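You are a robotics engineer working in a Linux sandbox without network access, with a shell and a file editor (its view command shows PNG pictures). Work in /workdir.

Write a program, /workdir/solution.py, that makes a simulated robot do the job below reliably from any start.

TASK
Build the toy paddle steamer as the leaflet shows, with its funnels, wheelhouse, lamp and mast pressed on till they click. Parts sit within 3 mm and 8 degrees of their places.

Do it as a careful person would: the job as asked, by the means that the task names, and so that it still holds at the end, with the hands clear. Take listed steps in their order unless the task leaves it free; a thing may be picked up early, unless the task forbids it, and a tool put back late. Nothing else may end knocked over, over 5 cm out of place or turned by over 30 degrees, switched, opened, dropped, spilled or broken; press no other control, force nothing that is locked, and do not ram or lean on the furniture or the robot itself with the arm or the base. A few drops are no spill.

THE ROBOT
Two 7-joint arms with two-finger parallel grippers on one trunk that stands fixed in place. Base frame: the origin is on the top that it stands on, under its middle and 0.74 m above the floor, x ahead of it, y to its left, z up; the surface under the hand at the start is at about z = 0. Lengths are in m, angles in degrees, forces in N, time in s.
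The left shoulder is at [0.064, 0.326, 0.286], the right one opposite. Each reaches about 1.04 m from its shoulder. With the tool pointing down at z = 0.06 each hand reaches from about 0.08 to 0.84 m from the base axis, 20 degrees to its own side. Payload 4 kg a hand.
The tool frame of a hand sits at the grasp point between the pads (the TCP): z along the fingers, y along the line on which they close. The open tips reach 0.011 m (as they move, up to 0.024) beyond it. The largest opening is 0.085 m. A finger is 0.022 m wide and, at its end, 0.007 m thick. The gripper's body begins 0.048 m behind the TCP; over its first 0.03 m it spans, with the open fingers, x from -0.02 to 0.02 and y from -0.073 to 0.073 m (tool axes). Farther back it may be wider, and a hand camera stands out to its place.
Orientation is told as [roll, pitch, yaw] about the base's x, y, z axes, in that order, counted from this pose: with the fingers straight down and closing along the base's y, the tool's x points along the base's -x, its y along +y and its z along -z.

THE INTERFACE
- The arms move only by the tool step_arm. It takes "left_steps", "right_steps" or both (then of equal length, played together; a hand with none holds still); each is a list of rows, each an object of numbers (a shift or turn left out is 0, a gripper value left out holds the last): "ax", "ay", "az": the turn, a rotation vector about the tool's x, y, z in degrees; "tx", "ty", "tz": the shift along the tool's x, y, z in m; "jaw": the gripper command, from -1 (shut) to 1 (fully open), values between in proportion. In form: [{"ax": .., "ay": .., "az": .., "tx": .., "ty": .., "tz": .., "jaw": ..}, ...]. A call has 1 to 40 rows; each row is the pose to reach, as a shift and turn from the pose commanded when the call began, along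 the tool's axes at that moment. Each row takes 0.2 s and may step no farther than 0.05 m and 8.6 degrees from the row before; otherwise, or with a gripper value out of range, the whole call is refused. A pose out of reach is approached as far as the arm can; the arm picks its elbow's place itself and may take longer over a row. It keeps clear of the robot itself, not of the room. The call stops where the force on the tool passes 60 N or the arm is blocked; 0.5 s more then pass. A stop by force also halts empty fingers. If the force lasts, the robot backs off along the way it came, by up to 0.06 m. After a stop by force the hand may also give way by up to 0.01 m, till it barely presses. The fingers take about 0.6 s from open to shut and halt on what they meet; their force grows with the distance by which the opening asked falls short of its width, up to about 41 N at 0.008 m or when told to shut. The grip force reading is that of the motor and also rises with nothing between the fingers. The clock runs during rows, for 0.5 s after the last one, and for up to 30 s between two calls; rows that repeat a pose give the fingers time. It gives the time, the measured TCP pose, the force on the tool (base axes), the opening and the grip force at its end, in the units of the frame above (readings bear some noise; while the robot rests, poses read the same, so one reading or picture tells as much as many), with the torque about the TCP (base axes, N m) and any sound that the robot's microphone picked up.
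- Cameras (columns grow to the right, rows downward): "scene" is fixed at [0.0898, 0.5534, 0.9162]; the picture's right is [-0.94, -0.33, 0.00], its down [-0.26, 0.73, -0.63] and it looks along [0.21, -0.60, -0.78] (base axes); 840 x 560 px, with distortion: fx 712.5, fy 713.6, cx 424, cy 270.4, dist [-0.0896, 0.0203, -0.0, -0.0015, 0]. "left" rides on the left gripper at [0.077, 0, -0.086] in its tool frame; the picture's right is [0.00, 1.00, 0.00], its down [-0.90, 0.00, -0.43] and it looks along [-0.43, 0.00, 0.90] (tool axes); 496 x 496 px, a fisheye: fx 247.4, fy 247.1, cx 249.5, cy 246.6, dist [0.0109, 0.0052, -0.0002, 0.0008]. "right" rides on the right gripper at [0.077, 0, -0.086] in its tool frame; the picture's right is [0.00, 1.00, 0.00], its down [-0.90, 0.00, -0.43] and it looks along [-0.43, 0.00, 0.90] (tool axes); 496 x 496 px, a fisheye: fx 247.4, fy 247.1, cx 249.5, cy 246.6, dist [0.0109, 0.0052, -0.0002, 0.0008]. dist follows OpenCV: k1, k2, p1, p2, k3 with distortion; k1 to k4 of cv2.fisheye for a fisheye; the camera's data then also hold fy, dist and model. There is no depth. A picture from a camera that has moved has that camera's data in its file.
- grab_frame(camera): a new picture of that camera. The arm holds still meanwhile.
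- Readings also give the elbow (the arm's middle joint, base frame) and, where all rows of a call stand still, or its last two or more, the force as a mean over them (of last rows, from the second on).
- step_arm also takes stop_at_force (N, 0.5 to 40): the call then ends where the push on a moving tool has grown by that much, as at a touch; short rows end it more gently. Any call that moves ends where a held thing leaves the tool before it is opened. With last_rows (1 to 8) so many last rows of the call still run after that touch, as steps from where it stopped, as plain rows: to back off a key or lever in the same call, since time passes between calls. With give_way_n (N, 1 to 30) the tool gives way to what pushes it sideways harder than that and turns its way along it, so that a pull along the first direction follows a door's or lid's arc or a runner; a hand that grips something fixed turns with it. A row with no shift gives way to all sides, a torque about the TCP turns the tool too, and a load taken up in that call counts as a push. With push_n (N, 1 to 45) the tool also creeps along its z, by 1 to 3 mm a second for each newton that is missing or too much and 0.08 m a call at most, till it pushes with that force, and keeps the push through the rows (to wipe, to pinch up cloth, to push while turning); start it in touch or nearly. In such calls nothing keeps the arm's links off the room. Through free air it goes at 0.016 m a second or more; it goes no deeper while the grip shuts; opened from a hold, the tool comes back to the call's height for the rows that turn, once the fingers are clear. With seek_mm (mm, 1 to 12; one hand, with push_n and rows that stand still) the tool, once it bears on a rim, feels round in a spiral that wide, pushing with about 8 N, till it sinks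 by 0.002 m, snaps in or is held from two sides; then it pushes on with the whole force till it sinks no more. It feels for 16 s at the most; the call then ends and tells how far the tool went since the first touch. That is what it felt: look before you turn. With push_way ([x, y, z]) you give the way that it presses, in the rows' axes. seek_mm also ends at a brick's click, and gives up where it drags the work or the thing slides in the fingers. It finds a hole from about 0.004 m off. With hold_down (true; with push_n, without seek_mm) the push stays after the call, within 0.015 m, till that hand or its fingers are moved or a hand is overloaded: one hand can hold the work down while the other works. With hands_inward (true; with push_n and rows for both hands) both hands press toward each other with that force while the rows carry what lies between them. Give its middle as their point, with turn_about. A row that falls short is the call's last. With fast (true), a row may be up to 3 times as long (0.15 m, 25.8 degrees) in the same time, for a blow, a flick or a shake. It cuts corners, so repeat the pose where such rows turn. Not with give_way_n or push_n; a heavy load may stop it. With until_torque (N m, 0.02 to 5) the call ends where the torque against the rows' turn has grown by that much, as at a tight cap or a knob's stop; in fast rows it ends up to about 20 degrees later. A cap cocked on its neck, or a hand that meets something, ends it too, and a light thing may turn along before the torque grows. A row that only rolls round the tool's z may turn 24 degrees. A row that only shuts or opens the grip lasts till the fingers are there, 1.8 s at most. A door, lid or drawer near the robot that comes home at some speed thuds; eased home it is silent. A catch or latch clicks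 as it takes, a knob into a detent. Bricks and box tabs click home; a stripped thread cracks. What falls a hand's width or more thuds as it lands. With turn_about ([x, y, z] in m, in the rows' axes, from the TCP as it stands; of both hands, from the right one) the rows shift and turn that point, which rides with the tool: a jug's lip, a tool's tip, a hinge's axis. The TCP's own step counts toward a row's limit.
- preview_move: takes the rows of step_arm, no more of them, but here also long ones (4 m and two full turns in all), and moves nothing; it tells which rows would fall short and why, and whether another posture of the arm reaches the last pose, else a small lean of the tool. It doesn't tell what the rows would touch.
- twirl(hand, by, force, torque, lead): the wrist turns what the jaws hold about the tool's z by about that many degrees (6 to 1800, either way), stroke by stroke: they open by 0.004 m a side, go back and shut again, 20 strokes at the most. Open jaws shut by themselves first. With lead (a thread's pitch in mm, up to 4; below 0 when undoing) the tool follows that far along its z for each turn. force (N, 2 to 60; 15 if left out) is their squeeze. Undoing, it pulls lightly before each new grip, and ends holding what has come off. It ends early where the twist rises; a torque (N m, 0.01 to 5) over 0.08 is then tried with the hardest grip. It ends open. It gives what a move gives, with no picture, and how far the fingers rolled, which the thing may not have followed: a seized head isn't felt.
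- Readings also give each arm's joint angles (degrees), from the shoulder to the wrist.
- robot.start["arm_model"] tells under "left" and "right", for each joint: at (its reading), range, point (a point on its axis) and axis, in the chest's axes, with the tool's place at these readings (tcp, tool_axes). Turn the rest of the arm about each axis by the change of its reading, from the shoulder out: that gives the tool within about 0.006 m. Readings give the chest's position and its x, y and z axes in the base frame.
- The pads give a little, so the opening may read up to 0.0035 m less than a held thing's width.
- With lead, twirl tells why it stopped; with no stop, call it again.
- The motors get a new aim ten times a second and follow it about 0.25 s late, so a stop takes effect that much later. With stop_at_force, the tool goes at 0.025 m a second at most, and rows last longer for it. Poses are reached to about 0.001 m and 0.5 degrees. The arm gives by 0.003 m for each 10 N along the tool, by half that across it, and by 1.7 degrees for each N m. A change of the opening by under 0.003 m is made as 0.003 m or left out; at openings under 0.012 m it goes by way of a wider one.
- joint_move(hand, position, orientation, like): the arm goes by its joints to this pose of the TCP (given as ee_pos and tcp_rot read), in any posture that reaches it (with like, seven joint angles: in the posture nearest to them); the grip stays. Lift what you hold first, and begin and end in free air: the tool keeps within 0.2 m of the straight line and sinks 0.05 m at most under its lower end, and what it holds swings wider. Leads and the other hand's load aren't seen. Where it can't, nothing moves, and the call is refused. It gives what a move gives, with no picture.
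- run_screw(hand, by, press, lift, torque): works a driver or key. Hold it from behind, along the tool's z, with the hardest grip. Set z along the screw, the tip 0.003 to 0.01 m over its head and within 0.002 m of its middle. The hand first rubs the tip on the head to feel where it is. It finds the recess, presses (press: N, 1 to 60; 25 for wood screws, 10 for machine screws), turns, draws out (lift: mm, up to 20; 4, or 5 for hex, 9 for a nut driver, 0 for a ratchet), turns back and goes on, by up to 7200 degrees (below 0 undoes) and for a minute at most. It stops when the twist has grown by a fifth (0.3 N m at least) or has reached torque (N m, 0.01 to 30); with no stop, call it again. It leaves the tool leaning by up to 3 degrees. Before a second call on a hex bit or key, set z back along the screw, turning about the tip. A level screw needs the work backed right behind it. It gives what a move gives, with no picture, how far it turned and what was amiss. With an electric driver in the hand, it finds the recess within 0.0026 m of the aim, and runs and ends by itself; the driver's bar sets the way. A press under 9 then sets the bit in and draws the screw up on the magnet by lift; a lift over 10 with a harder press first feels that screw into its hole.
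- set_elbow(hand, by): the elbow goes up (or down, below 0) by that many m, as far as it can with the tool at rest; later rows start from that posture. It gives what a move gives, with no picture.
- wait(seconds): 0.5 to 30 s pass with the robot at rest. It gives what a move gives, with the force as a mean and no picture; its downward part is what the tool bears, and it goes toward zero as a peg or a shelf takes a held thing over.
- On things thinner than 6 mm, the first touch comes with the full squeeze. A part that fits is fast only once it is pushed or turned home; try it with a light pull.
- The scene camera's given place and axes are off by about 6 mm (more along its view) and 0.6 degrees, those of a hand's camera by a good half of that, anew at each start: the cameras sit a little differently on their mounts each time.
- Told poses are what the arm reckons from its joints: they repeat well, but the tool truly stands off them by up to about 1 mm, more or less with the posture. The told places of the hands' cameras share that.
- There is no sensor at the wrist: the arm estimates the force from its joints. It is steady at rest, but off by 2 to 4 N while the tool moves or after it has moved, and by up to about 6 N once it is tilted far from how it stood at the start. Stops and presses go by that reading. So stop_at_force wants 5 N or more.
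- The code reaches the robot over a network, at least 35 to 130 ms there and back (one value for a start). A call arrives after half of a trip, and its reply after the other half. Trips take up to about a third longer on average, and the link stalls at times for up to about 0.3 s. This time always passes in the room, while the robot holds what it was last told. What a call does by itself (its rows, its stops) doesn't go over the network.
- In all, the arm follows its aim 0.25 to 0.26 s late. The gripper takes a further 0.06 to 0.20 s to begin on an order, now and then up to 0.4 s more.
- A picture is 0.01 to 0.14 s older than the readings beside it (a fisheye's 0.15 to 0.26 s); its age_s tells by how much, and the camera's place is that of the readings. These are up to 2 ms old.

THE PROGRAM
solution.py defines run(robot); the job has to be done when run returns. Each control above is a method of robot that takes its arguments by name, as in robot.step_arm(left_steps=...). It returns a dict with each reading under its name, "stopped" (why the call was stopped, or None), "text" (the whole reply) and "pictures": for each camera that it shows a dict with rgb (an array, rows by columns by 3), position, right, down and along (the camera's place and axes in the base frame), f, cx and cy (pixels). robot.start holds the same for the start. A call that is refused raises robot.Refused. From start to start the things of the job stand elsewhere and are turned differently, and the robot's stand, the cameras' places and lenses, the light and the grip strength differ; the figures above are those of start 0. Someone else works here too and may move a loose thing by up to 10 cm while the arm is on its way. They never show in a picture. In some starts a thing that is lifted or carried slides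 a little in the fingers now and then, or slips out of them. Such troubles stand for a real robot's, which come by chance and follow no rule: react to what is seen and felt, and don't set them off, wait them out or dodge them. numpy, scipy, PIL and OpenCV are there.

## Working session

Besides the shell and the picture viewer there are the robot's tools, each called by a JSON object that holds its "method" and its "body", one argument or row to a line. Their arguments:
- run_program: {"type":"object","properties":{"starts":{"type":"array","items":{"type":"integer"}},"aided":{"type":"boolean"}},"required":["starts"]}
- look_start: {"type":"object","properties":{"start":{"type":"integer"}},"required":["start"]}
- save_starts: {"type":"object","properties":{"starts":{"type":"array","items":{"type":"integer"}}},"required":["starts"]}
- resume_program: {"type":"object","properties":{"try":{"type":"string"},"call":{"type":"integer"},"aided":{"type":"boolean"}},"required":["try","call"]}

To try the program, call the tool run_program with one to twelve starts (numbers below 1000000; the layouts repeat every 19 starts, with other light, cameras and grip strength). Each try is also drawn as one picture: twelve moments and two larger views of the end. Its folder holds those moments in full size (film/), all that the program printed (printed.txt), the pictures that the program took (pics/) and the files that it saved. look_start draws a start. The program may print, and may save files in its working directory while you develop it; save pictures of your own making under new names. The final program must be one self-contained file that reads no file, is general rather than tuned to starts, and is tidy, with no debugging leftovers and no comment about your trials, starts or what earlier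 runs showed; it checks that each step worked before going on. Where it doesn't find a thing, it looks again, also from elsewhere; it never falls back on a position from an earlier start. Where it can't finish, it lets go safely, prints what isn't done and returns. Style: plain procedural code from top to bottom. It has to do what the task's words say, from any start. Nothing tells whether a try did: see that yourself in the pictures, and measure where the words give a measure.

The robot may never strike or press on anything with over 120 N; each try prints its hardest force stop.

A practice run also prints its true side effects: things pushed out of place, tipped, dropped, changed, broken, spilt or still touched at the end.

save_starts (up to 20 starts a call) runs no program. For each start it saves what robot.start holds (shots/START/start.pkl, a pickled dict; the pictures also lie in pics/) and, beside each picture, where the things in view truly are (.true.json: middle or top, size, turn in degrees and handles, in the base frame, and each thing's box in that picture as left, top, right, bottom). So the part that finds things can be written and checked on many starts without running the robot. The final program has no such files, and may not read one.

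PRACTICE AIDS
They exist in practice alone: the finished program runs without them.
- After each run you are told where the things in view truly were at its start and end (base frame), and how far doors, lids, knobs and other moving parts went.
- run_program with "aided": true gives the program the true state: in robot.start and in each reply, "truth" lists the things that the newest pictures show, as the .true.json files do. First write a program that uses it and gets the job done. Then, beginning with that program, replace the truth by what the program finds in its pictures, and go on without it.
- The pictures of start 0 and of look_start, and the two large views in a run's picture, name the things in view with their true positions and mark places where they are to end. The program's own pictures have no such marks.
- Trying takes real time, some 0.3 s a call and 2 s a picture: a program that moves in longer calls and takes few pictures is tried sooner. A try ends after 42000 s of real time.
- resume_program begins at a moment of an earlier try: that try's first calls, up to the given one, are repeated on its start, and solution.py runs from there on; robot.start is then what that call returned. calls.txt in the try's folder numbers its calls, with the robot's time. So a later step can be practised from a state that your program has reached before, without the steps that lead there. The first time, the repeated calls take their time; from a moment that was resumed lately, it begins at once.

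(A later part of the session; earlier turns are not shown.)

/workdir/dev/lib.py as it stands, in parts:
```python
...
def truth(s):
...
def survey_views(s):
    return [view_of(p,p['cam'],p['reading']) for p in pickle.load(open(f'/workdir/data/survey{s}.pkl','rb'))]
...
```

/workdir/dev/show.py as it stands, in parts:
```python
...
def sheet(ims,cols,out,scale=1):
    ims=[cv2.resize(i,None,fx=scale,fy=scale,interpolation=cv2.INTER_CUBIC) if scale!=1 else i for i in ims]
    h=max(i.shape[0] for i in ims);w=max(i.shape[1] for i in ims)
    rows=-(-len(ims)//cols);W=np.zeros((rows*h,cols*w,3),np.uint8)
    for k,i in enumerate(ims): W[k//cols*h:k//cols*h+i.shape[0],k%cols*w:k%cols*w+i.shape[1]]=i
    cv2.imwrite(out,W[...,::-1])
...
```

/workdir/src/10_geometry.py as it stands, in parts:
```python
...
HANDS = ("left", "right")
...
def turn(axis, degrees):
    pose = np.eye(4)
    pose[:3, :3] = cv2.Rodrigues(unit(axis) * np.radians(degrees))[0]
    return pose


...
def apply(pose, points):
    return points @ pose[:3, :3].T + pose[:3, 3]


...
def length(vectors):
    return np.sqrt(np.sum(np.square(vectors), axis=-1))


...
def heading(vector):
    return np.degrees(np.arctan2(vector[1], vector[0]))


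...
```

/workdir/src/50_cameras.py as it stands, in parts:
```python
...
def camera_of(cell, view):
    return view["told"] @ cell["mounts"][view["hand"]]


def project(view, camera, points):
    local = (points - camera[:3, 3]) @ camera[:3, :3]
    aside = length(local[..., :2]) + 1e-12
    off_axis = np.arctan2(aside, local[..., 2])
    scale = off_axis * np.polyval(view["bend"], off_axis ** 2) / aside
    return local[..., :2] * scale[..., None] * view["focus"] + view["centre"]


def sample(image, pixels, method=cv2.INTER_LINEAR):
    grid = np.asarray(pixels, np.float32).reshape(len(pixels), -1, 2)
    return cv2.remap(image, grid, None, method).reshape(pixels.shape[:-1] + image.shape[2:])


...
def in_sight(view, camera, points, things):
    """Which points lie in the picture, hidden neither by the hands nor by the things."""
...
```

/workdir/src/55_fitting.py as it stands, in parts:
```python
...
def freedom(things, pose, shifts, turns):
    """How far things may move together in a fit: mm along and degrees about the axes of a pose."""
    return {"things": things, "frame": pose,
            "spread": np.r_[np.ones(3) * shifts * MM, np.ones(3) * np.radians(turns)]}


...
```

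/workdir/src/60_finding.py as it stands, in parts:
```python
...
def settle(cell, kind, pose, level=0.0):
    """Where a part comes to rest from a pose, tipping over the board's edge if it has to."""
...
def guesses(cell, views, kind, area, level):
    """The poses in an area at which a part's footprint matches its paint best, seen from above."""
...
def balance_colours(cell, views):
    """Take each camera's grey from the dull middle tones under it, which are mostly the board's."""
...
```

```bash
cd /workdir; cat src/60*.py dev/lib.py dev/ed.py dev/det1.py
```

```text
# ---------------------------------------------------------------- finding things

# Hue, its tolerance, and the ranges of saturation and of brightness (the grey board is 1).
PAINTS = {"red": (2, 8, 0.33, 2, 0.4, 9), "orange": (21, 6, 0.45, 2, 0.6, 9), "brown": (22, 8, 0.3, 2, 0, 1.2),
          "tan": (36, 3, 0.4, 0.7, 0.6, 9), "yellow": (47, 5, 0.55, 2, 0.5, 9), "green": (125, 35, 0.25, 2, 0.2, 9),
          "blue": (220, 12, 0.33, 2, 0.4, 9), "grey": (0, 180, 0, 0.08, 0.7, 1.3)}
TABLE_BRIGHTNESS = 1.7
WORKSPACE = np.array([[0.0, -0.5], [0.72, 0.5]])


def within(values, low, high, softness):
    return np.clip(np.minimum(values - low, high - values) / softness + 1, 0, 1)


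def paint_map(cell, view, paint):
    """How much each pixel looks like a paint, from 0 to 1. Black and white go by what lies behind them."""
    hue, tint, bright = cv2.split(cv2.cvtColor(view["rgb"] / cell["greys"][view["hand"]], cv2.COLOR_RGB2HSV))
    if paint == "glazed":
        return np.maximum(likeness(cell, view, "white"), cv2.dilate(likeness(cell, view, "blue"), None))
    if paint in PAINTS:
        middle, tolerance, *ranges = PAINTS[paint]
        return (within(wrap(hue - middle), -tolerance, tolerance, 3) * within(tint, *ranges[:2], 0.1)
                * within(bright, *ranges[2:], 0.2))
    pixels = project(view, camera_of(cell, view), apply(cell["board"]["pose"], shape_of("board")["points"]))
    on_board = cv2.fillConvexPoly(np.zeros_like(bright), cv2.convexHull(pixels.round().astype(np.int32)), 1)
    ratio = bright / cv2.blur(TABLE_BRIGHTNESS - (TABLE_BRIGHTNESS - 1) * on_board, (3, 3))
    contrast = ratio * 100 / cv2.medianBlur(np.where(tint < 0.25, ratio * 100, 100).clip(60, 140).astype("uint8"), 61)
    if paint == "black":
        return within(tint * bright, 0, 0.12, 0.08) * within(contrast, 0, 0.6, 0.25) * within(tint, 0, 0.3, 0.15)
    return np.where(on_board > 0, within(tint, 0, 0.15, 0.05) * within(contrast, 1.2, 9, 0.12),
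                    within(tint, 0, 0.07 + 0.05 * within(contrast, 0, 0.8, 0.1), 0.04) * within(bright, 1, 9, 0.2))


def likeness(cell, view, paint):
    if paint not in view["maps"]:
        view["maps"][paint] = paint_map(cell, view, paint)
    return view["maps"][paint]


def the(cell, kind):
    return next((thing for thing in cell["things"] if thing["kind"] == kind), None)


def floor_under(cell, points, margin=0.0):
    """The height of the board or the table under each point."""
    if not cell["board"]:
        return np.zeros(points.shape[:-1])
    inside = abs(apply(inverse(cell["board"]["pose"]), points)[..., :2]) < np.multiply(BOARD[:2], MM) + margin
    return BOARD[2] * MM * (inside[..., 0] & inside[..., 1])


def settle(cell, kind, pose, level=0.0):
    """Where a part comes to rest from a pose, tipping over the board's edge if it has to."""
    shape = shape_of(kind)
    body = np.vstack([shape["corners"], shape["skin"][::1 + len(shape["skin"]) // 400]])
    centre = apply(pose, shape["skin"].mean(0))
    tips = np.radians([size * turn(Z, a)[:3, 0] for size in (12, 5, 1.5) for a in range(0, 360, 30)] + [0 * Z])
    turns = Rotation.from_rotvec(-tips).as_matrix()
    for _ in range(12):
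        points = (apply(pose, body) - centre) @ turns + centre
        lifts = (np.maximum(floor_under(cell, points), level) - points[..., 2]).max(1)
        best = np.argmin(lifts + 0.5 * MM * length(tips))
        pose, centre = nudge(np.r_[lifts[best] * Z, tips[best]], centre) @ pose, centre + lifts[best] * Z
        if not tips[best].any():
            break
    return pose


@lru_cache(maxsize=None)
def attitudes(kind):
    """The ways a part can lie: the attitude, the yaw after which it repeats, and how unusual it is."""
    period = 1 if kind in ROUND else 180 if kind in TWO_ENDED else 360
    ways = [(np.eye(4), period, 0)]
    if kind not in REVERSIBLE + ("hull", "board", "axle", "saloon", "mast", "wheelhouse", "lamp"):
        ways.append((turn(X, 180), period, 0.04))
    if kind in ("funnel", "wheelhouse", "lamp", "barrel", "mast", "funnel top"):
        ways.append((turn(Y, -90), 180 if kind in REVERSIBLE else 360, 0.04 * (kind in REVERSIBLE)))
    if kind in ("saloon", "wheelhouse", "lifeboat", "flag"):
        ways.append((turn(X, 90), 360, 0.04))
    return ways


def grid_step(kind):
    return max(2.5 * MM, shape_of(kind)["radius"] / 20)


@lru_cache(maxsize=None)
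def templates(kind):
    """For each attitude and yaw: the pose, the heights that show, a footprint to match, and its handicap."""
    shape, step, found = shape_of(kind), grid_step(kind), []
    half = int(shape["radius"] / step) + 4
    for attitude, period, handicap in attitudes(kind):
        skin = apply(attitude, shape["skin"])
        size = np.ptp(skin, axis=0)
        heights = (np.average(skin[:, 2] - skin[:, 2].min(), weights=apply(attitude, shape["normals"])[:, 2].clip(0)),)
        if size[2] > 1.2 * size.min():
            heights = tuple(size[2] * np.array([0.2, 0.5, 0.8]))
        for yaw in np.arange(0, period, round(80 * step / shape["radius"])):
            pose = turn(Z, yaw) @ attitude @ shift(-shape["middle"])
            inside = np.zeros((2 * half + 1, 2 * half + 1), np.float32)
            for piece in shape["solids"]:
                if piece["paint"] == shape["paint"]:
                    corners = apply(pose, piece["corners"])[:, 1::-1] / step
                    corners -= 0.4 * unit(corners - corners.mean(0))
                    cv2.fillConvexPoly(inside, cv2.convexHull(((corners + half) * 16).astype(np.int32)), 1, 8, 4)
            rim = cv2.dilate(inside, np.ones((7, 7))) - cv2.dilate(inside, np.ones((3, 3)))
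            found.append((pose, heights, inside / inside.sum() - 0.7 * rim / rim.sum(), handicap))
    return found


def guesses(cell, views, kind, area, level):
    """The poses in an area at which a part's footprint matches its paint best, seen from above."""
    xs, ys = (np.arange(low, high, grid_step(kind)) for low, high in area.T)
    ground = np.stack(np.meshgrid(xs, ys, [0.0], indexing="ij"), -1)[:, :, 0]
    ground[..., 2] = np.maximum(floor_under(cell, ground), level)
    coarse, sights = ground[1::3, 1::3] + 12 * MM * Z, []
    for view in views:
        camera = camera_of(cell, view)
        seen = in_sight(view, camera, coarse.reshape(-1, 3), cell["things"]).reshape(coarse.shape[:2])
        weight = cv2.resize(seen * (0.3 / length(coarse - camera[:3, 3])) ** 2, (len(ys), len(xs)))
        sights.append((view, camera, weight, likeness(cell, view, shape_of(kind)["paint"])))
    total = sum(weight for _, _, weight, _ in sights) + 0.3
    plans = {heights: sum(weight * sample(image, project(view, camera, ground + height * Z))
                          for view, camera, weight, image in sights for height in heights) / total / len(heights)
             for heights in {template[1] for template in templates(kind)}}
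    scores = np.array([cv2.filter2D(plans[heights].astype(np.float32), -1, kernel, borderType=cv2.BORDER_CONSTANT)
                       - handicap for _, heights, kernel, handicap in templates(kind)])
    cell["plans"] = plans, scores.max(0)
    found, best, near = [], scores.max(), max(4, int(0.6 * shape_of(kind)["radius"] / grid_step(kind)))
    for _ in range(5):
        if scores.max() < max(0.08, 0.45 * best):
            break
        _, i, j = np.unravel_index(scores.argmax(), scores.shape)
        patch = np.s_[max(i - near, 0):i + near + 1, max(j - near, 0):j + near + 1]
        local, here = scores[(slice(None), *patch)].reshape(len(scores), -1), []
        for k in np.argsort(-local.max(1)):
            pose, _, _, handicap = templates(kind)[k]
            if local[k].max() > 0.65 * local.max() and all(gap(pose, other)[1] > 25 for other, _ in here):
                spot = ground[patch].reshape(-1, 3)[local[k].argmax()]
                here.append((shift(spot) @ pose, handicap + 0.2 * (best - local[k].max())))
        found += here[:20 if local.max() > 0.8 * best else 6]
        scores[(slice(None), *patch)] = 0
    return found


def resemblance(cell, views, thing):
    """How well the pictures bear out a thing's pose: about 0 for not at all, 1 for entirely."""
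    shape, blockers = shape_of(thing["kind"]), [thing] + [t for t in cell["things"] if t is not thing]
    sums = np.array([0, 0, 0, 8.0])
    for view in views:
        camera = view["camera"]
        eye = apply(inverse(thing["pose"]), camera[:3, 3])
        chosen = facing_edges(shape, eye)
        facing = np.sum(shape["normals"] * unit(eye - shape["skin"]), 1) * (shape["skin paints"] == shape["paint"])
        faces = np.flatnonzero(facing > 0.25)[::1 + len(facing) // 500]
        spots = apply(thing["pose"], np.vstack([shape["points"][chosen], shape["skin"][faces]]))
        edges_seen, faces_seen = np.split(in_sight(view, camera, spots, blockers), [len(chosen)])
        if edges_seen.sum() < 4 or not faces_seen.any():
            continue
        points, pixels, normals, sizes = draw_edges(view, camera, shape, thing["pose"], chosen[edges_seen])
        inner = behind_thing(thing, 2 * points - camera[:3, 3], camera[:3, 3], -0.3 * MM)
        miss, clear = find_edges(view, pixels, normals, 2)
        image, outline = likeness(cell, view, shape["paint"]), sizes * ~inner
        inside = np.average(sample(image, project(view, camera, spots[len(chosen):][faces_seen])),
                            weights=facing[faces][faces_seen])
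        sums += [sizes @ (clear * np.exp(-(miss / 0.9) ** 2) - 0.3 * inner), outline.sum() * inside,
                 outline @ sample(image, pixels + 2.5 * normals), outline.sum()]
    edges, inside, outside = thing["marks"] = sums[:3] / sums[3]
    return (0.7 * edges + 0.5 * (min(inside, 0.75) - outside)) * within(inside, 0.35, 1, 0.35)


def resting_freedom(cell, thing, slack):
    """A part that lies flat can only slide and spin; one that is propped on something can tip too."""
    corners = apply(thing["pose"], shape_of(thing["kind"])["corners"])
    floors = np.r_[floor_under(cell, corners, 3 * MM), floor_under(cell, corners, -3 * MM)]
    flat = abs(floors - corners[:, 2].min()).max() < MM and abs(thing["pose"][2, :3]).max() > 0.9995
    pivot = shift(centre_of(thing))
    return freedom([thing], pivot, (slack, slack, 0.02 if flat else 2), (0.01, 0.01, 12) if flat else (8, 8, 12))


def best_views(cell, views, thing, count=3):
    shape = shape_of(thing["kind"])
    points = apply(thing["pose"], shape["skin"][::len(shape["skin"]) // 20])
    others = [other for other in cell["things"] if other is not thing]
    cameras = [camera_of(cell, view) for view in views]
    worth = np.array([np.mean(in_sight(view, camera, points, others) / length(points - camera[:3, 3]))
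                      for view, camera in zip(views, cameras)])
    return [views[i] for i in np.argsort(-worth)[:count] if worth[i] > 0.4 * worth.max()]


def search(cell, views, kind, area=WORKSPACE, level=0.0):
    """The likeliest place of a part that is not yet among the known things, with its score."""
    best = {"kind": kind, "score": 0}
    for pose, handicap in guesses(cell, views, kind, area, level):
        thing = {"kind": kind, "pose": settle(cell, kind, pose, level)}
        thing["views"] = best_views(cell, views, thing)
        reaches = (10, 6, 4) if shape_of(kind)["radius"] > 0.05 else (4, 3)
        fit(cell, thing["views"], [resting_freedom(cell, thing, 4)], reaches)
        fit(cell, thing["views"], [resting_freedom(cell, thing, 2)], (2.5, 2))
        thing["score"] = resemblance(cell, thing["views"], thing) - handicap
        cell.get("log", []).append(thing)
        best = max(best, thing, key=lambda found: found["score"])
    return best


def balance_colours(cell, views):
    """Take each camera's grey from the dull middle tones under it, which are mostly the board's."""
    for hand in HANDS:
        colours = np.vstack([view["rgb"][80:290:3, 80:420:3].reshape(-1, 3) for view in views if view["hand"] == hand])
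        grey = np.median(colours[colours.min(1) > 0.65 * colours.max(1)], 0)
        for _ in range(3):
            ratios = colours / grey
            grey = np.median(colours[(ratios.min(1) > 0.9 * ratios.max(1)) & (abs(ratios[:, 1] - 1) < 0.35)], 0)
        cell["greys"][hand] = grey


def find_leaflet(cell, views):
    """The leaflet stands somewhere along the board's far side."""
    board = cell["board"]
    tries = [{"kind": "leaflet", "pose": board["pose"] @ shift(BOARD[0] * MM + 0.037, y, 0)}
             for y in np.arange(-0.2, 0.22, 0.012)]
    for leaflet in tries:
        fit(cell, views, [freedom([leaflet], leaflet["pose"], (3, 6, 0), (0, 0, 0.3))], (6, 3, 2))
    return max(tries, key=lambda leaflet: leaflet["matched"] / (leaflet["shown"] + 100))


import glob,sys,pickle,json
sys.path.insert(0,'/workdir/dev')
for f in sorted(glob.glob('/workdir/src/*.py')): exec(compile(open(f).read(),f,'exec'))
from show import sheet
np.set_printoptions(precision=2,suppress=True,linewidth=190)
NAMES={'paddle wheel axle':'axle','main deck':'main deck','boat saloon':'saloon','upper deck':'upper deck','funnel top':'funnel top','wheelhouse roof':'roof','lifeboat':'lifeboat','lifebuoy ring':'ring','cargo barrel':'barrel','boat flag':'flag','boat funnel':'funnel','boat wheelhouse':'wheelhouse','boat lamp':'lamp','boat mast':'mast'}
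def truth(s):
    seen={}
    for c in ('scene','left','right'):
        for t in json.load(open(f'/workdir/shots/{s}/pics/000_{c}.true.json'))['things']:
            if t['name'] in NAMES: seen[(t['name'],tuple(t['centre']))]=t
    out=[]
    for t in seen.values():
        k=NAMES[t['name']]
        if k=='ring': k='orange ring' if t['centre'][1]>0 else 'white ring'
        out.append(dict(t,kind=k))
    return out
def survey_views(s):
    return [view_of(p,p['cam'],p['reading']) for p in pickle.load(open(f'/workdir/data/survey{s}.pkl','rb'))]
def zoom(view,camera,t,half,n=300,label='',pts=None,gain=1.25):
    o=camera[:3,3];a=unit(t-o);r=np.cross(a,Z)
    r=unit(r) if length(r)>.15 else unit(camera[:3,0]-a*(a@camera[:3,0]));d=np.cross(a,r)
    u,v=np.meshgrid(np.linspace(-half,half,n),np.linspace(-half,half,n))
    im=np.clip(sample(view['rgb'],project(view,camera,t+u[...,None]*r+v[...,None]*d),cv2.INTER_CUBIC)*gain,0,255).astype(np.uint8)
    for P,col in zip(pts or [],[(0,255,255),(255,0,255),(0,255,0),(255,255,0)]*9):
        q=P-o;D=length(t-o)
        for x,y in zip((q@r/(q@a)*D/half+1)*(n-1)/2,(q@d/(q@a)*D/half+1)*(n-1)/2):
            if 0<=x<n-1 and 0<=y<n-1: im[int(x*0+y+.5),int(x+.5)]=col;im[int(y+.5),int(x+.5)-1]=col
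    cv2.putText(im,str(label),(3,12),0,0.42,(0,0,0),3);cv2.putText(im,str(label),(3,12),0,0.42,(255,255,255),1)
    return im
def edge_points(view,camera,thing,things):
    sh=shape_of(thing['kind']);ch=facing_edges(sh,apply(inverse(thing['pose']),camera[:3,3]))
    P=apply(thing['pose'],sh['points'][ch]);return P[in_sight(view,camera,P,things)]
import re
def sub(f,*pairs):
    import glob;f=glob.glob('/workdir/src/'+f+'*')[0] if len(f)<4 else f
    s=open(f).read()
    for a,b in zip(pairs[::2],pairs[1::2]):
        assert a in s,(f,a)
        s=s.replace(a,b)
    open(f,'w').write(s)
def func(name,new):
    import glob
    f=[f for f in glob.glob('/workdir/src/*.py') if '\ndef '+name+'(' in open(f).read()];assert len(f)==1,(name,f);f=f[0]
    s=open(f).read();a=s.index('\ndef '+name+'(')+1;m=re.search(r'\n\n\n|\n*\Z',s[a:])
    open(f,'w').write(s[:a]+new.strip('\n')+s[a+m.start():] if new else s[:a]+s[a+m.end():])
exec(open('/workdir/dev/lib.py').read())
ORDER=['hull','main deck','saloon','upper deck','axle','funnel','funnel','lifeboat','orange ring','wheelhouse','white ring','roof','lamp','flag','barrel','funnel top','funnel top','mast']
def true_err(t,T):
    k=t['kind'];c=apply(t['pose'],shape_of(k)['middle']);Q=[q for q in T if q['kind']==k or ('ring' in k and 'ring' in q['kind'])]
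    if not Q: return 0,0,0
    q=min(Q,key=lambda q:length(c-q['centre']));tilt=angle(t['pose'][:3,2],Z);qt=q['tilt'];dy=0
    if k in REVERSIBLE: tilt=min(tilt,180-tilt);qt=min(qt,180-qt)
    if k=='axle': tilt=abs(90-angle(t['pose'][:3,1],Z))
    if qt==90 and k!='barrel': dy=wrap(heading(t['pose'][:3,2])-q['yaw']+(90 if k=='funnel' else 0))
    elif k not in ROUND and qt<45: dy=wrap(heading(t['pose'][:3,0])-q['yaw'],180 if k in TWO_ENDED else 360)
    return length(c-q['centre'])*1e3,tilt-qt,dy
def start_cell(V):
    cell=dict(things=[],board=None,greys={},mounts={h:np.eye(4) for h in HANDS},slack=4,log=[])
    balance_colours(cell,V[2:])
    b=cell['board']=search(cell,V,'board')
    if b['pose'][0,0]<0: b['pose']=b['pose']@turn(Z,180)
    b['half']=np.array(BOARD[:2])*MM
    for k in ORDER[:3]: cell['things'].append(search(cell,V[6:],k))
    cell['slack']=.45
    fit(cell,V,[resting_freedom(cell,t,5) for t in cell['things']],(12,8,5,3,2,2),True)
    fit(cell,V,[freedom([b],b['pose'],(5,5,0),(0,0,2))],(8,4,2))
    for v in V: v['maps']={}
    cell['things'].append(find_leaflet(cell,V[:4]))
    for t in cell['things'][:3]: t['score']=resemblance(cell,t['views'],t)
    return cell
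if __name__=='__main__':
  for s in map(int,sys.argv[1:]):
    t0=time.time();V=survey_views(s);T=truth(s);cell=start_cell(V);b=cell['board'];L=cell['things'][-1]
    T+=[dict(kind='hull',centre=b['pose'][:3,3]+[b['half'][0]-.15,-.0065,.059],tilt=0,yaw=-90),dict(kind='mast',centre=b['pose'][:3,3]+[b['half'][0]-.05,-.26,.05],tilt=0,yaw=0)]
    print('START',s,b['pose'][:2,3]*1e3,b['half']*1e3,round(b['score'],2),'leaf',(inverse(b['pose'])@L['pose'])[:2,3]*1e3,round(L['matched']/L['shown'],2),round(time.time()-t0,1));ims=[];line=''
    for i,k in enumerate(ORDER):
        if i>2: cell['log']=[];t=search(cell,V[:8]+V[9:11],k)
        else: t=cell['things'][i]
        if 'pose' not in t: print('  none',k);continue
        if i>2: cell['things'].append(t)
        e=true_err(t,T);wrong=max([q['score'] for q in cell['log'] if q['kind']==k and true_err(q,T)[0]>20]+[0])
        line+=f"{k[:4]} {t['score']*100:.0f}/{wrong*100:.0f} "
        if e[0]>2.5 or abs(e[1])>5 or abs(e[2])>6: print('  BAD',k,np.round(e,1),round(t['score'],2),t['marks'],[(round(q['score'],2),np.round(true_err(q,T))) for q in sorted(cell['log'],key=lambda q:sum(np.abs(true_err(q,T))))[:1]])
        v=t['views'][0];ims.append(zoom(v,camera_of(cell,v),apply(t['pose'],shape_of(k)['middle']),shape_of(k)['radius']*1.2,200,k,[edge_points(v,camera_of(cell,v),t,cell['things'])]))
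    ims+=[zoom(v,camera_of(cell,v),apply(L['pose'],np.array([.04,.2*SIDE[v['hand']],.06])),.2,200,'',[edge_points(v,camera_of(cell,v),L,cell['things'])]) for v in V[:2]];print(' ',line,round(time.time()-t0));sheet(ims,10,f'pics/det{s}.png')
```

```bash
cd /workdir; cat dev/e4.py dev/show.py dev/dbg.py; ls runs; ls runs/* | head -40; cat shots/0/pics/000_scene.true.json | head -80
```

```text
import pickle
def read_pose(r,h):
    T=shift(r[h+'_ee_pos']);T[:3,:3]=Rotation.from_euler('xyz',r[h+'_tcp_rot'],degrees=True).as_matrix()@DOWN[:3,:3];return T
def row(a,b):
    d=inverse(a)@b
    return dict(zip(('tx','ty','tz','ax','ay','az'),map(float,[*d[:3,3],*Rotation.from_matrix(d[:3,:3]).as_rotvec(degrees=True)])))
def path(w,h,goal,start=None):
    s=w['aim'][h] if start is None else start
    a=polar_of(h,s,w['r'][h+'_joint angles'][6] if start is None else posture(h,s)[0][6]);b=polar_of(h,goal,posture(h,goal)[0][6])
    for n in range(1,200):
        P=[from_polar(h,a+(b-a)*i/n) for i in range(n+1)]
        g=np.array([gap(p,q) for p,q in zip(P,P[1:])]).max(0)
        if g[0]<0.048 and g[1]<8.4: return P[1:]
def go(w,goals):
    paths={h:path(w,h,g) for h,g in goals.items()};n=max(map(len,paths.values()))
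    paths={h:p+[p[-1]]*(n-len(p)) for h,p in paths.items()}
    t0=w['r']['clock']
    for k in range(0,n,40):
        w['r']=r=w['robot'].step_arm(**{h+'_steps':[row(w['aim'][h],q) for q in p[k:k+40]] for h,p in paths.items()})
        for h,p in paths.items():
            w['aim'][h]=p[k:k+40][-1]
            if gap(w['aim'][h],read_pose(r,h))[0]>0.003 or r['stopped']: w['aim'][h]=read_pose(r,h);print('SHORT',[l for l in r['text'].split(chr(10)) if 'row' in l])
    for h in []: print(h,n,round(r['clock']-t0,1),np.round(gap(goals[h],read_pose(r,h)),4),np.round(posture(h,goals[h])[0]),np.round(r[h+'_joint angles']))
def snap(w,h):
    r=w['robot'].grab_frame(camera=h);p=dict(r['pictures'][h]);p['cam']=h;p['reading']={k:v for k,v in w['r'].items() if k not in('pictures','text')}
    w['pics'].append(p)
def tool(x,y,z,yaw=0,tilt=0): return shift(x,y,z)@turn(Z,yaw)@turn(Y,-tilt)@DOWN
def run(robot):
    w=dict(robot=robot,r=robot.start,pics=[],aim={h:read_pose(robot.start,h) for h in HANDS})
    for h in HANDS:
        g=tool(0.54,0.34*SIDE[h],0.26,30*SIDE[h]);q=posture(h,g)[0]
        if abs(q-w['r'][h+'_joint angles']).max()>45:
            w['r']=robot.joint_move(hand=h,position=g[:3,3].tolist(),orientation=Rotation.from_matrix((g@DOWN)[:3,:3]).as_euler('xyz',degrees=True).tolist(),like=q.tolist());w['aim'][h]=g
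    for x,y,z,yaw,tilt in [(0.54,0.34,0.26,30,0),(0.36,0.3,0.22,30,0),(0.25,0.22,0.2,0,-15)]:
        go(w,{h:tool(x,y*SIDE[h],z,yaw*SIDE[h],tilt) for h in HANDS});time.sleep(.5)
        for h in HANDS: snap(w,h)
    for h in HANDS:
        s=SIDE[h];o=OTHER[h]
        for i,(x,y,z,yaw,tilt) in enumerate([(0.33,0.05,0.19,0,0),(0.32,0.08,0.19,90,10),(0.33,0.05,0.19,180,0)]):
            go(w,{h:tool(x,y*s,z,yaw*s,tilt),**({o:tool(0.36,-0.36*s,0.22,-60*s)} if i==0 else {})});time.sleep(.5);snap(w,h)
    pickle.dump(w['pics'],open('pics.pkl','wb'))
import sys,pickle,cv2,numpy as np
def sheet(ims,cols,out,scale=1):
    ims=[cv2.resize(i,None,fx=scale,fy=scale,interpolation=cv2.INTER_CUBIC) if scale!=1 else i for i in ims]
    h=max(i.shape[0] for i in ims);w=max(i.shape[1] for i in ims)
    rows=-(-len(ims)//cols);W=np.zeros((rows*h,cols*w,3),np.uint8)
    for k,i in enumerate(ims): W[k//cols*h:k//cols*h+i.shape[0],k%cols*w:k%cols*w+i.shape[1]]=i
    cv2.imwrite(out,W[...,::-1])
def virt(p,t,half,n=330):
    o=np.asarray(p['position'],float);a=np.array(t,float)-o;a/=np.linalg.norm(a)
    r=np.cross(a,[0,0,1.]);r/=np.linalg.norm(r);d=np.cross(a,r)
    u,v=np.meshgrid(np.linspace(-half,half,n),np.linspace(-half,half,n))
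    return np.array(t)+u[...,None]*r+v[...,None]*d,(o,a,r,d)
def zoom(p,t,half,n=330,label='',pts=None,gain=1.0):
    from base import project
    G,(o,a,r,d)=virt(p,t,half,n)
    uv=project(p,G).astype(np.float32)
    im=cv2.remap(p['rgb'],uv[...,0],uv[...,1],cv2.INTER_CUBIC)
    im=np.clip(im*float(gain),0,255).astype(np.uint8)
    if pts is not None:
        if not isinstance(pts,list): pts=[pts]
        for P,col in zip(pts,[(0,255,255),(255,0,255),(0,255,0),(255,255,0)]*5):
            q=P-o;D=np.linalg.norm(np.array(t)-o)
            for x,y in zip((q@r/(q@a)*D/half+1)*(n-1)/2,(q@d/(q@a)*D/half+1)*(n-1)/2):
                if 0<=x<n-1 and 0<=y<n-1: im[int(y):int(y)+2,int(x):int(x)+2]=col
    cv2.putText(im,str(label),(3,14),0,0.45,(255,255,255),1)
    return im
def ortho(p,o,ex,ey,xr,yr,ppm=5,grid=10,gain=1.2,label=''):
    from base import project
    u,v=np.meshgrid(np.arange(xr[0],xr[1],1/ppm),np.arange(yr[1],yr[0],-1/ppm))
    uv=project(p,np.array(o)+1e-3*(u[...,None]*np.array(ex)+v[...,None]*np.array(ey))).astype('f')
    im=np.clip(cv2.remap(p['rgb'],uv[...,0],uv[...,1],cv2.INTER_CUBIC)*float(gain),0,255).astype(np.uint8)
    for x in range(-300,300,grid):
        for y in range(-300,300,grid):
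            c=(int((x-xr[0])*ppm),int((yr[1]-y)*ppm))
            cv2.circle(im,c,2 if x==0 or y==0 else 1,(0,255,255) if (x%50 and y%50) else (255,0,255),-1)
    cv2.putText(im,str(label),(3,14),0,0.45,(255,255,255),1)
    return im
__name__='x';exec(open('/workdir/dev/det1.py').read())
ims=[]
def g(a): return np.repeat(cv2.resize((np.clip(a,0,1)*255).astype('uint8'),(480,346))[...,None],3,2)
for s in (0,6):
    V=survey_views(s);cell=dict(things=[],board=None,greys={},mounts={h:np.eye(4) for h in HANDS},slack=4,log=[])
    balance_colours(cell,V[2:]);b=search(cell,V,'board');ims+=[g(p) for p in cell['plans'][0].values()]+[g(cell['plans'][1])]
    for t in cell['log']: print(t['pose'][:2,3],heading(t['pose'][:3,0]),t['score'],t['marks'])
for s in (2,9):
    V=survey_views(s);cell=start_cell(V);cell['log']=[];L=cell['things'][-1]
    search(cell,V,'mast');ims+=[g(p) for p in cell['plans'][0].values()]+[g(cell['plans'][1])]
    for v in V[:4]+V[8:9]:
        im=np.clip(v['rgb']*1.1,0,255).astype('uint8')
        for u in project(v,v['camera'],edge_points(v,v['camera'],L,cell['things'])): cv2.circle(im,(int(u[0]+.5),int(u[1]+.5)),1,(0,255,255))
        ims.append(im[:346])
sheet(ims,4,'pics/a.png')
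002_start1
003_start0
004_start0
005_start0
005_start4
005_start6
006_start0
007_start1
007_start10
007_start11
007_start12
007_start13
007_start14
007_start2
007_start3
007_start5
007_start7
007_start8
007_start9
008_start15
008_start16
008_start17
008_start18
runs/002_start1:
pics

runs/003_start0:
calls.txt
film
film.png
pics
pics.pkl
printed.txt
solution.py

runs/004_start0:
calls.txt
film
film.png
pics
pics.pkl
printed.txt
solution.py

runs/005_start0:
calls.txt
film
film.png
pics
pics.pkl
printed.txt
solution.py

runs/005_start4:
calls.txt
film
film.png
pics
pics.pkl
printed.txt
solution.py

runs/005_start6:
{"time_s": 0.0, "things": [{"name": "paddle wheel axle", "centre": [0.271, 0.216, 0.037], "size": [0.055, 0.12, 0.055], "yaw": 93.0, "tilt": 0, "foot_top_z": [0.009, 0.064], "box": [318, 442, 418, 499]}, {"name": "main deck", "centre": [0.455, -0.025, 0.025], "size": [0.258, 0.058, 0.032], "yaw": -90.0, "tilt": 0, "foot_top_z": [0.009, 0.041], "box": [266, 249, 357, 382]}, {"name": "boat saloon", "centre": [0.25, -0.02, 0.022], "size": [0.12, 0.046, 0.026], "yaw": -90.0, "tilt": 0, "foot_top_z": [0.009, 0.035], "box": [414, 308, 467, 387]}, {"name": "upper deck", "centre": [0.231, -0.327, 0.018], "size": [0.152, 0.054, 0.017], "yaw": 115.0, "tilt": 0, "foot_top_z": [0.009, 0.026], "box": [486, 184, 528, 250]}, {"name": "funnel top", "centre": [0.465, 0.363, 0.006], "size": [0.026, 0.025, 0.012], "yaw": 30.0, "tilt": 0, "foot_top_z": [0.0, 0.012], "box": [175, 527, 198, 543]}, {"name": "funnel top", "centre": [0.383, -0.247, 0.015], "size": [0.026, 0.025, 0.012], "yaw": -78.0, "tilt": 0, "foot_top_z": [0.009, 0.021], "box": [403, 216, 418, 231]}, {"name": "wheelhouse roof", "centre": [0.219, 0.289, 0.014], "size": [0.04, 0.04, 0.009], "yaw": -124.0, "tilt": 0, "foot_top_z":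 [0.009, 0.018]}, {"name": "lifeboat", "centre": [0.269, -0.144, 0.016], "size": [0.022, 0.05, 0.013], "yaw": 53.0, "tilt": 0, "foot_top_z": [0.009, 0.022], "box": [445, 272, 464, 297]}, {"name": "lifebuoy ring", "centre": [0.284, 0.103, 0.014], "size": [0.028, 0.026, 0.009], "yaw": 102.0, "tilt": 0, "foot_top_z": [0.009, 0.018], "box": [381, 401, 401, 420]}, {"name": "lifebuoy ring", "centre": [0.328, -0.199, 0.014], "size": [0.028, 0.026, 0.009], "yaw": -55.0, "tilt": 0, "foot_top_z": [0.009, 0.018], "box": [423, 245, 439, 259]}, {"name": "cargo barrel", "centre": [0.384, -0.379, 0.019], "size": [0.021, 0.021, 0.02], "yaw": 125.0, "tilt": 0, "foot_top_z": [0.009, 0.029], "box": [428, 166, 440, 180]}, {"name": "boat flag", "centre": [0.313, -0.328, 0.019], "size": [0.039, 0.014, 0.02], "yaw": -86.0, "tilt": 0, "foot_top_z": [0.009, 0.029], "box": [460, 190, 468, 209]}, {"name": "boat funnel", "centre": [0.41, 0.18, 0.021], "size": [0.024, 0.023, 0.045], "yaw": -31.0, "tilt": 90, "foot_top_z": [0.009, 0.032], "box": [268, 413, 303, 442]}, {"name": "boat funnel", "centre": [0.415, -0.199, 0.021], "size": [0.024, 0.023, 0.045], "yaw": 114.0, "tilt": 90, "foot_top_z": [0.009, 0.032], "box": [369, 228, 396, 243]}, {"name": "boat wheelhouse", "centre": [0.434, 0.238, 0.024], "size": [0.03, 0.034, 0.044], "yaw": -168.0, "tilt": 90, "foot_top_z": [0.009, 0.039], "box": [229, 438, 267, 472]}, {"name": "boat lamp", "centre": [0.491, 0.138, 0.017], "size": [0.016, 0.016, 0.02], "yaw": 159.0, "tilt": 90, "foot_top_z": [0.009, 0.025], "box": [240, 378, 256, 392]}]}
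```

View /workdir/start0/pics/000_scene.png

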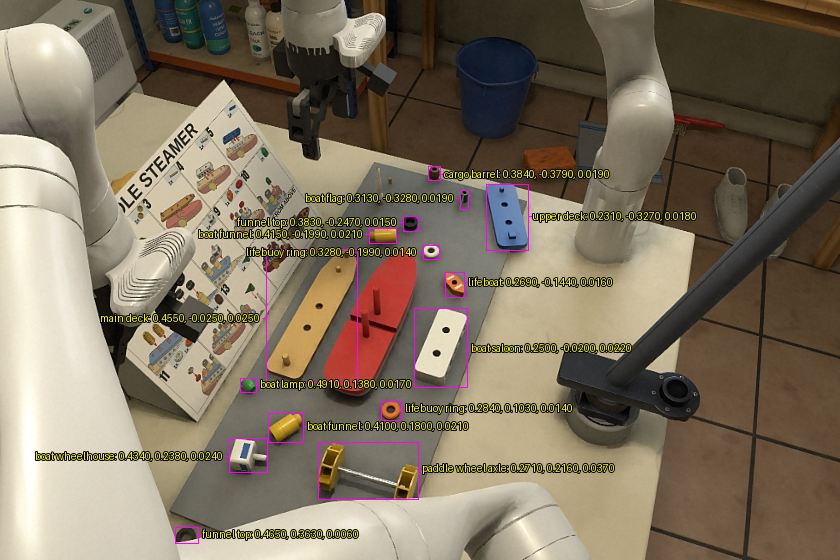

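View /workdir/pics/leaf.png

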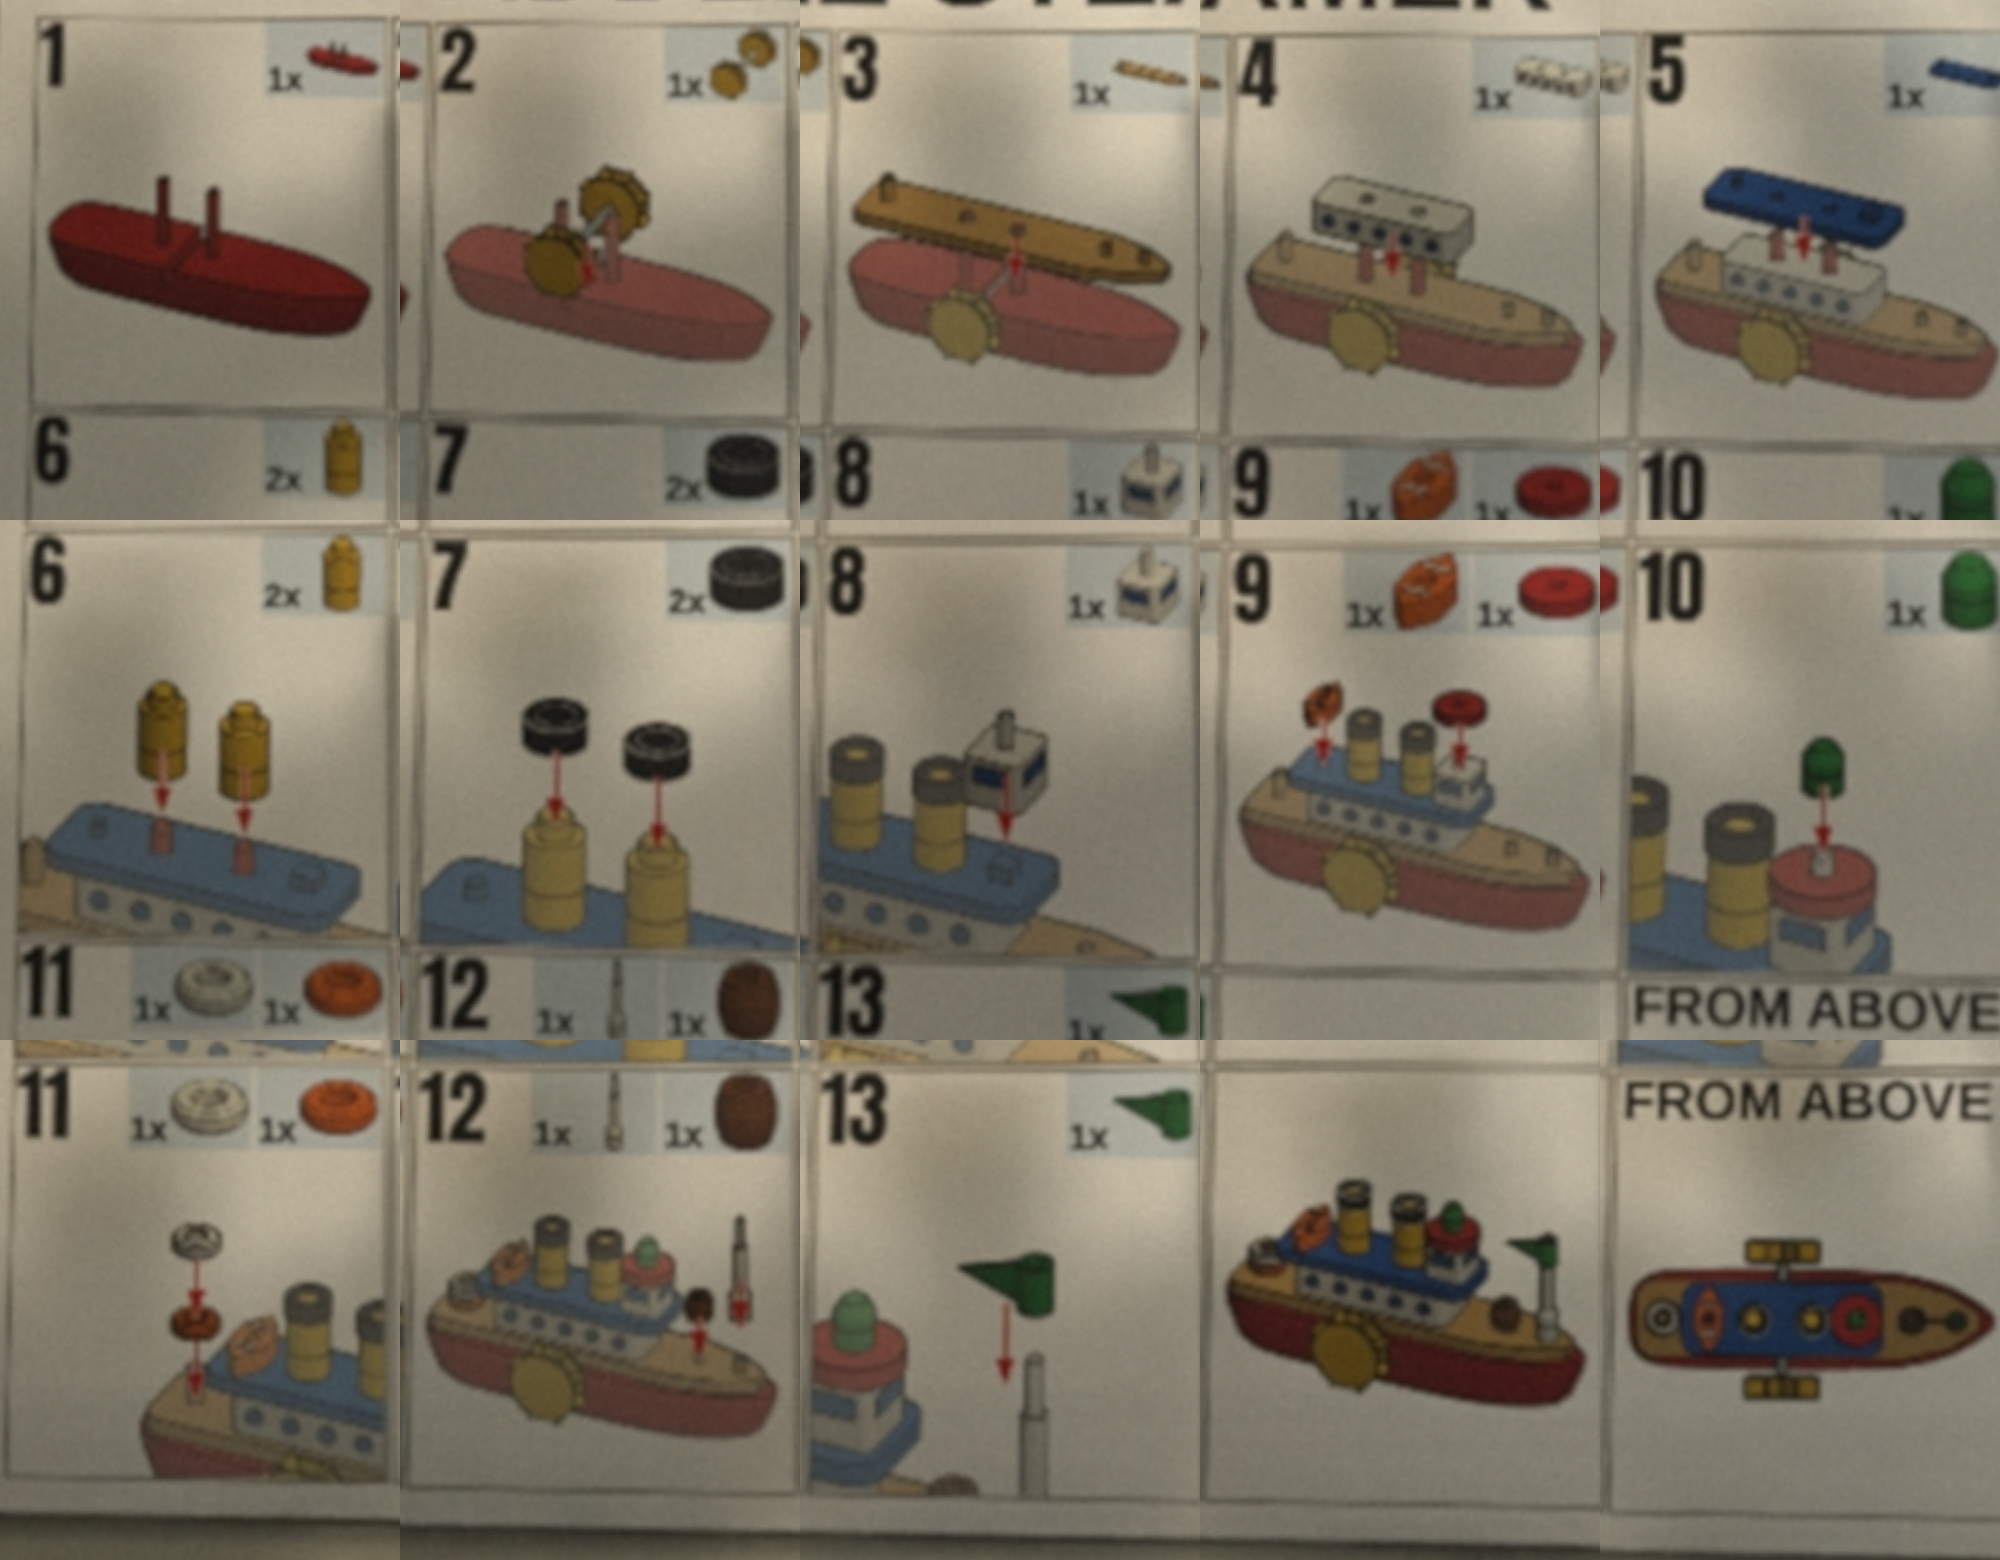

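```bash
cd /workdir; cat > dev/dbg.py <<'E'
__name__='x';exec(open('/workdir/dev/det1.py').read())
ims=[]
for s in range(19):
    V=survey_views(s);cell=dict(things=[],board=None,greys={},mounts={h:np.eye(4) for h in HANDS},slack=4,log=[])
    balance_colours(cell,V[2:])
    pose=guesses(cell,V,'board',WORKSPACE,0)[0][0]
    b=dict(kind='board',pose=settle(cell,'board',pose))
    p0=b['pose'][:2,3]*1e3
    fit(cell,V,[freedom([b],b['pose'],(15,15,0),(0,0,4))],(16,10,6,3,2))
    if b['pose'][0,0]<0: b['pose']=b['pose']@turn(Z,180)
    T=truth(s)
    far=sorted(T,key=lambda t:-t['centre'][0])[:3]
    print(s,p0,b['pose'][:2,3]*1e3,round(heading(b['pose'][:3,0]),1),[(t['kind'],t['centre'][:2]) for t in far])
    ys=np.arange(0.5,-0.5,-0.002);hs=np.arange(0.6,0,-1/150)
    G=np.array([[[0.185+0.142*h,y,0.27*h] for y in ys] for h in hs]);G=apply(b['pose'],G)
    acc=0;W=1e-6
    for v in V[2:]:
        c=camera_of(cell,v);w=(in_sight(v,c,G.reshape(-1,3),[]).reshape(G.shape[:2])/length(G-c[:3,3])**2)[...,None]
        acc=acc+w*sample(v['rgb'],project(v,c,G))/cell['greys'][v['hand']]*100;W=W+w
    im=np.clip(acc/W,0,255).astype('uint8');cv2.putText(im,str(s),(3,12),0,.45,(0,255,255));ims.append(im)
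sheet(ims,3,'pics/a.png')
E
OMP_NUM_THREADS=1 python dev/dbg.py
```

```text
0 [370.52 -31.97] [368.59 -26.58] 1.9 [('lamp', [0.491, 0.138]), ('funnel top', [0.465, 0.363]), ('main deck', [0.455, -0.025])]
1 [351.02 -31.97] [351.88 -29.75] 0.3 [('barrel', [0.579, -0.299]), ('flag', [0.495, -0.338]), ('funnel', [0.462, 0.143])]
2 [312.02 -12.47] [311.16 -16.47] -0.4 [('funnel top', [0.562, 0.345]), ('barrel', [0.498, -0.26]), ('roof', [0.471, 0.298])]
3 [351.02 -31.97] [353.69 -24.36] 0.4 [('wheelhouse', [0.59, 0.245]), ('flag', [0.574, -0.349]), ('lamp', [0.497, 0.285])]
4 [351.02 -31.97] [353.91 -28.69] -0.0 [('lamp', [0.556, 0.267]), ('barrel', [0.545, -0.364]), ('funnel top', [0.503, -0.29])]
5 [312.02 -31.97] [304.94 -22.47] 0.1 [('funnel top', [0.519, -0.265]), ('funnel top', [0.434, 0.346]), ('roof', [0.408, 0.25])]
6 [312.02 -12.47] [313.83 -17.8 ] 1.2 [('barrel', [0.448, -0.274]), ('roof', [0.416, 0.335]), ('axle', [0.41, 0.234])]
7 [351.02 -12.47] [353.2  -20.51] 0.1 [('funnel top', [0.64, -0.313]), ('flag', [0.501, -0.333]), ('wheelhouse', [0.487, 0.166])]
8 [312.02 -31.97] [307.29 -27.81] 0.2 [('funnel top', [0.523, 0.256]), ('flag', [0.508, -0.287]), ('barrel', [0.454, -0.297])]
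9 [312.02 -12.47] [305.34 -13.96] -0.1 [('funnel top', [0.521, 0.245]), ('lamp', [0.451, 0.247]), ('funnel top', [0.447, -0.329])]
10 [312.02 -31.97] [307.79 -29.14] 0.3 [('barrel', [0.569, -0.255]), ('wheelhouse', [0.559, 0.291]), ('funnel top', [0.463, 0.278])]
11 [312.02 -31.97] [309.21 -24.92] 0.1 [('roof', [0.469, 0.272]), ('flag', [0.468, -0.39]), ('main deck', [0.407, -0.048])]
12 [312.02 -31.97] [308.87 -25.72] 0.2 [('axle', [0.487, 0.304]), ('funnel top', [0.461, -0.364]), ('lamp', [0.448, 0.151])]
13 [312.02 -31.97] [307.93 -22.08] 0.1 [('barrel', [0.531, -0.367]), ('axle', [0.454, 0.284]), ('funnel top', [0.439, -0.194])]
14 [351.02 -12.47] [354.1  -16.87] 0.2 [('funnel top', [0.56, 0.254]), ('main deck', [0.455, -0.025]), ('funnel', [0.441, -0.227])]
15 [312.02 -12.47] [313.56 -19.75] -0.3 [('roof', [0.599, 0.274]), ('funnel top', [0.573, -0.289]), ('lamp', [0.444, 0.23])]
16 [312.02 -12.47] [308.92 -14.24] -0.1 [('lamp', [0.485, 0.303]), ('wheelhouse', [0.445, 0.255]), ('main deck', [0.405, -0.025])]
17 [312.02 -12.47] [305.9  -15.16] 0.2 [('funnel top', [0.547, 0.306]), ('barrel', [0.498, -0.269]), ('funnel top', [0.447, -0.349])]
18 [312.02 -12.47] [313.19 -18.8 ] -0.7 [('flag', [0.514, -0.284]), ('funnel top', [0.499, -0.397]), ('funnel top', [0.447, 0.345])]
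```

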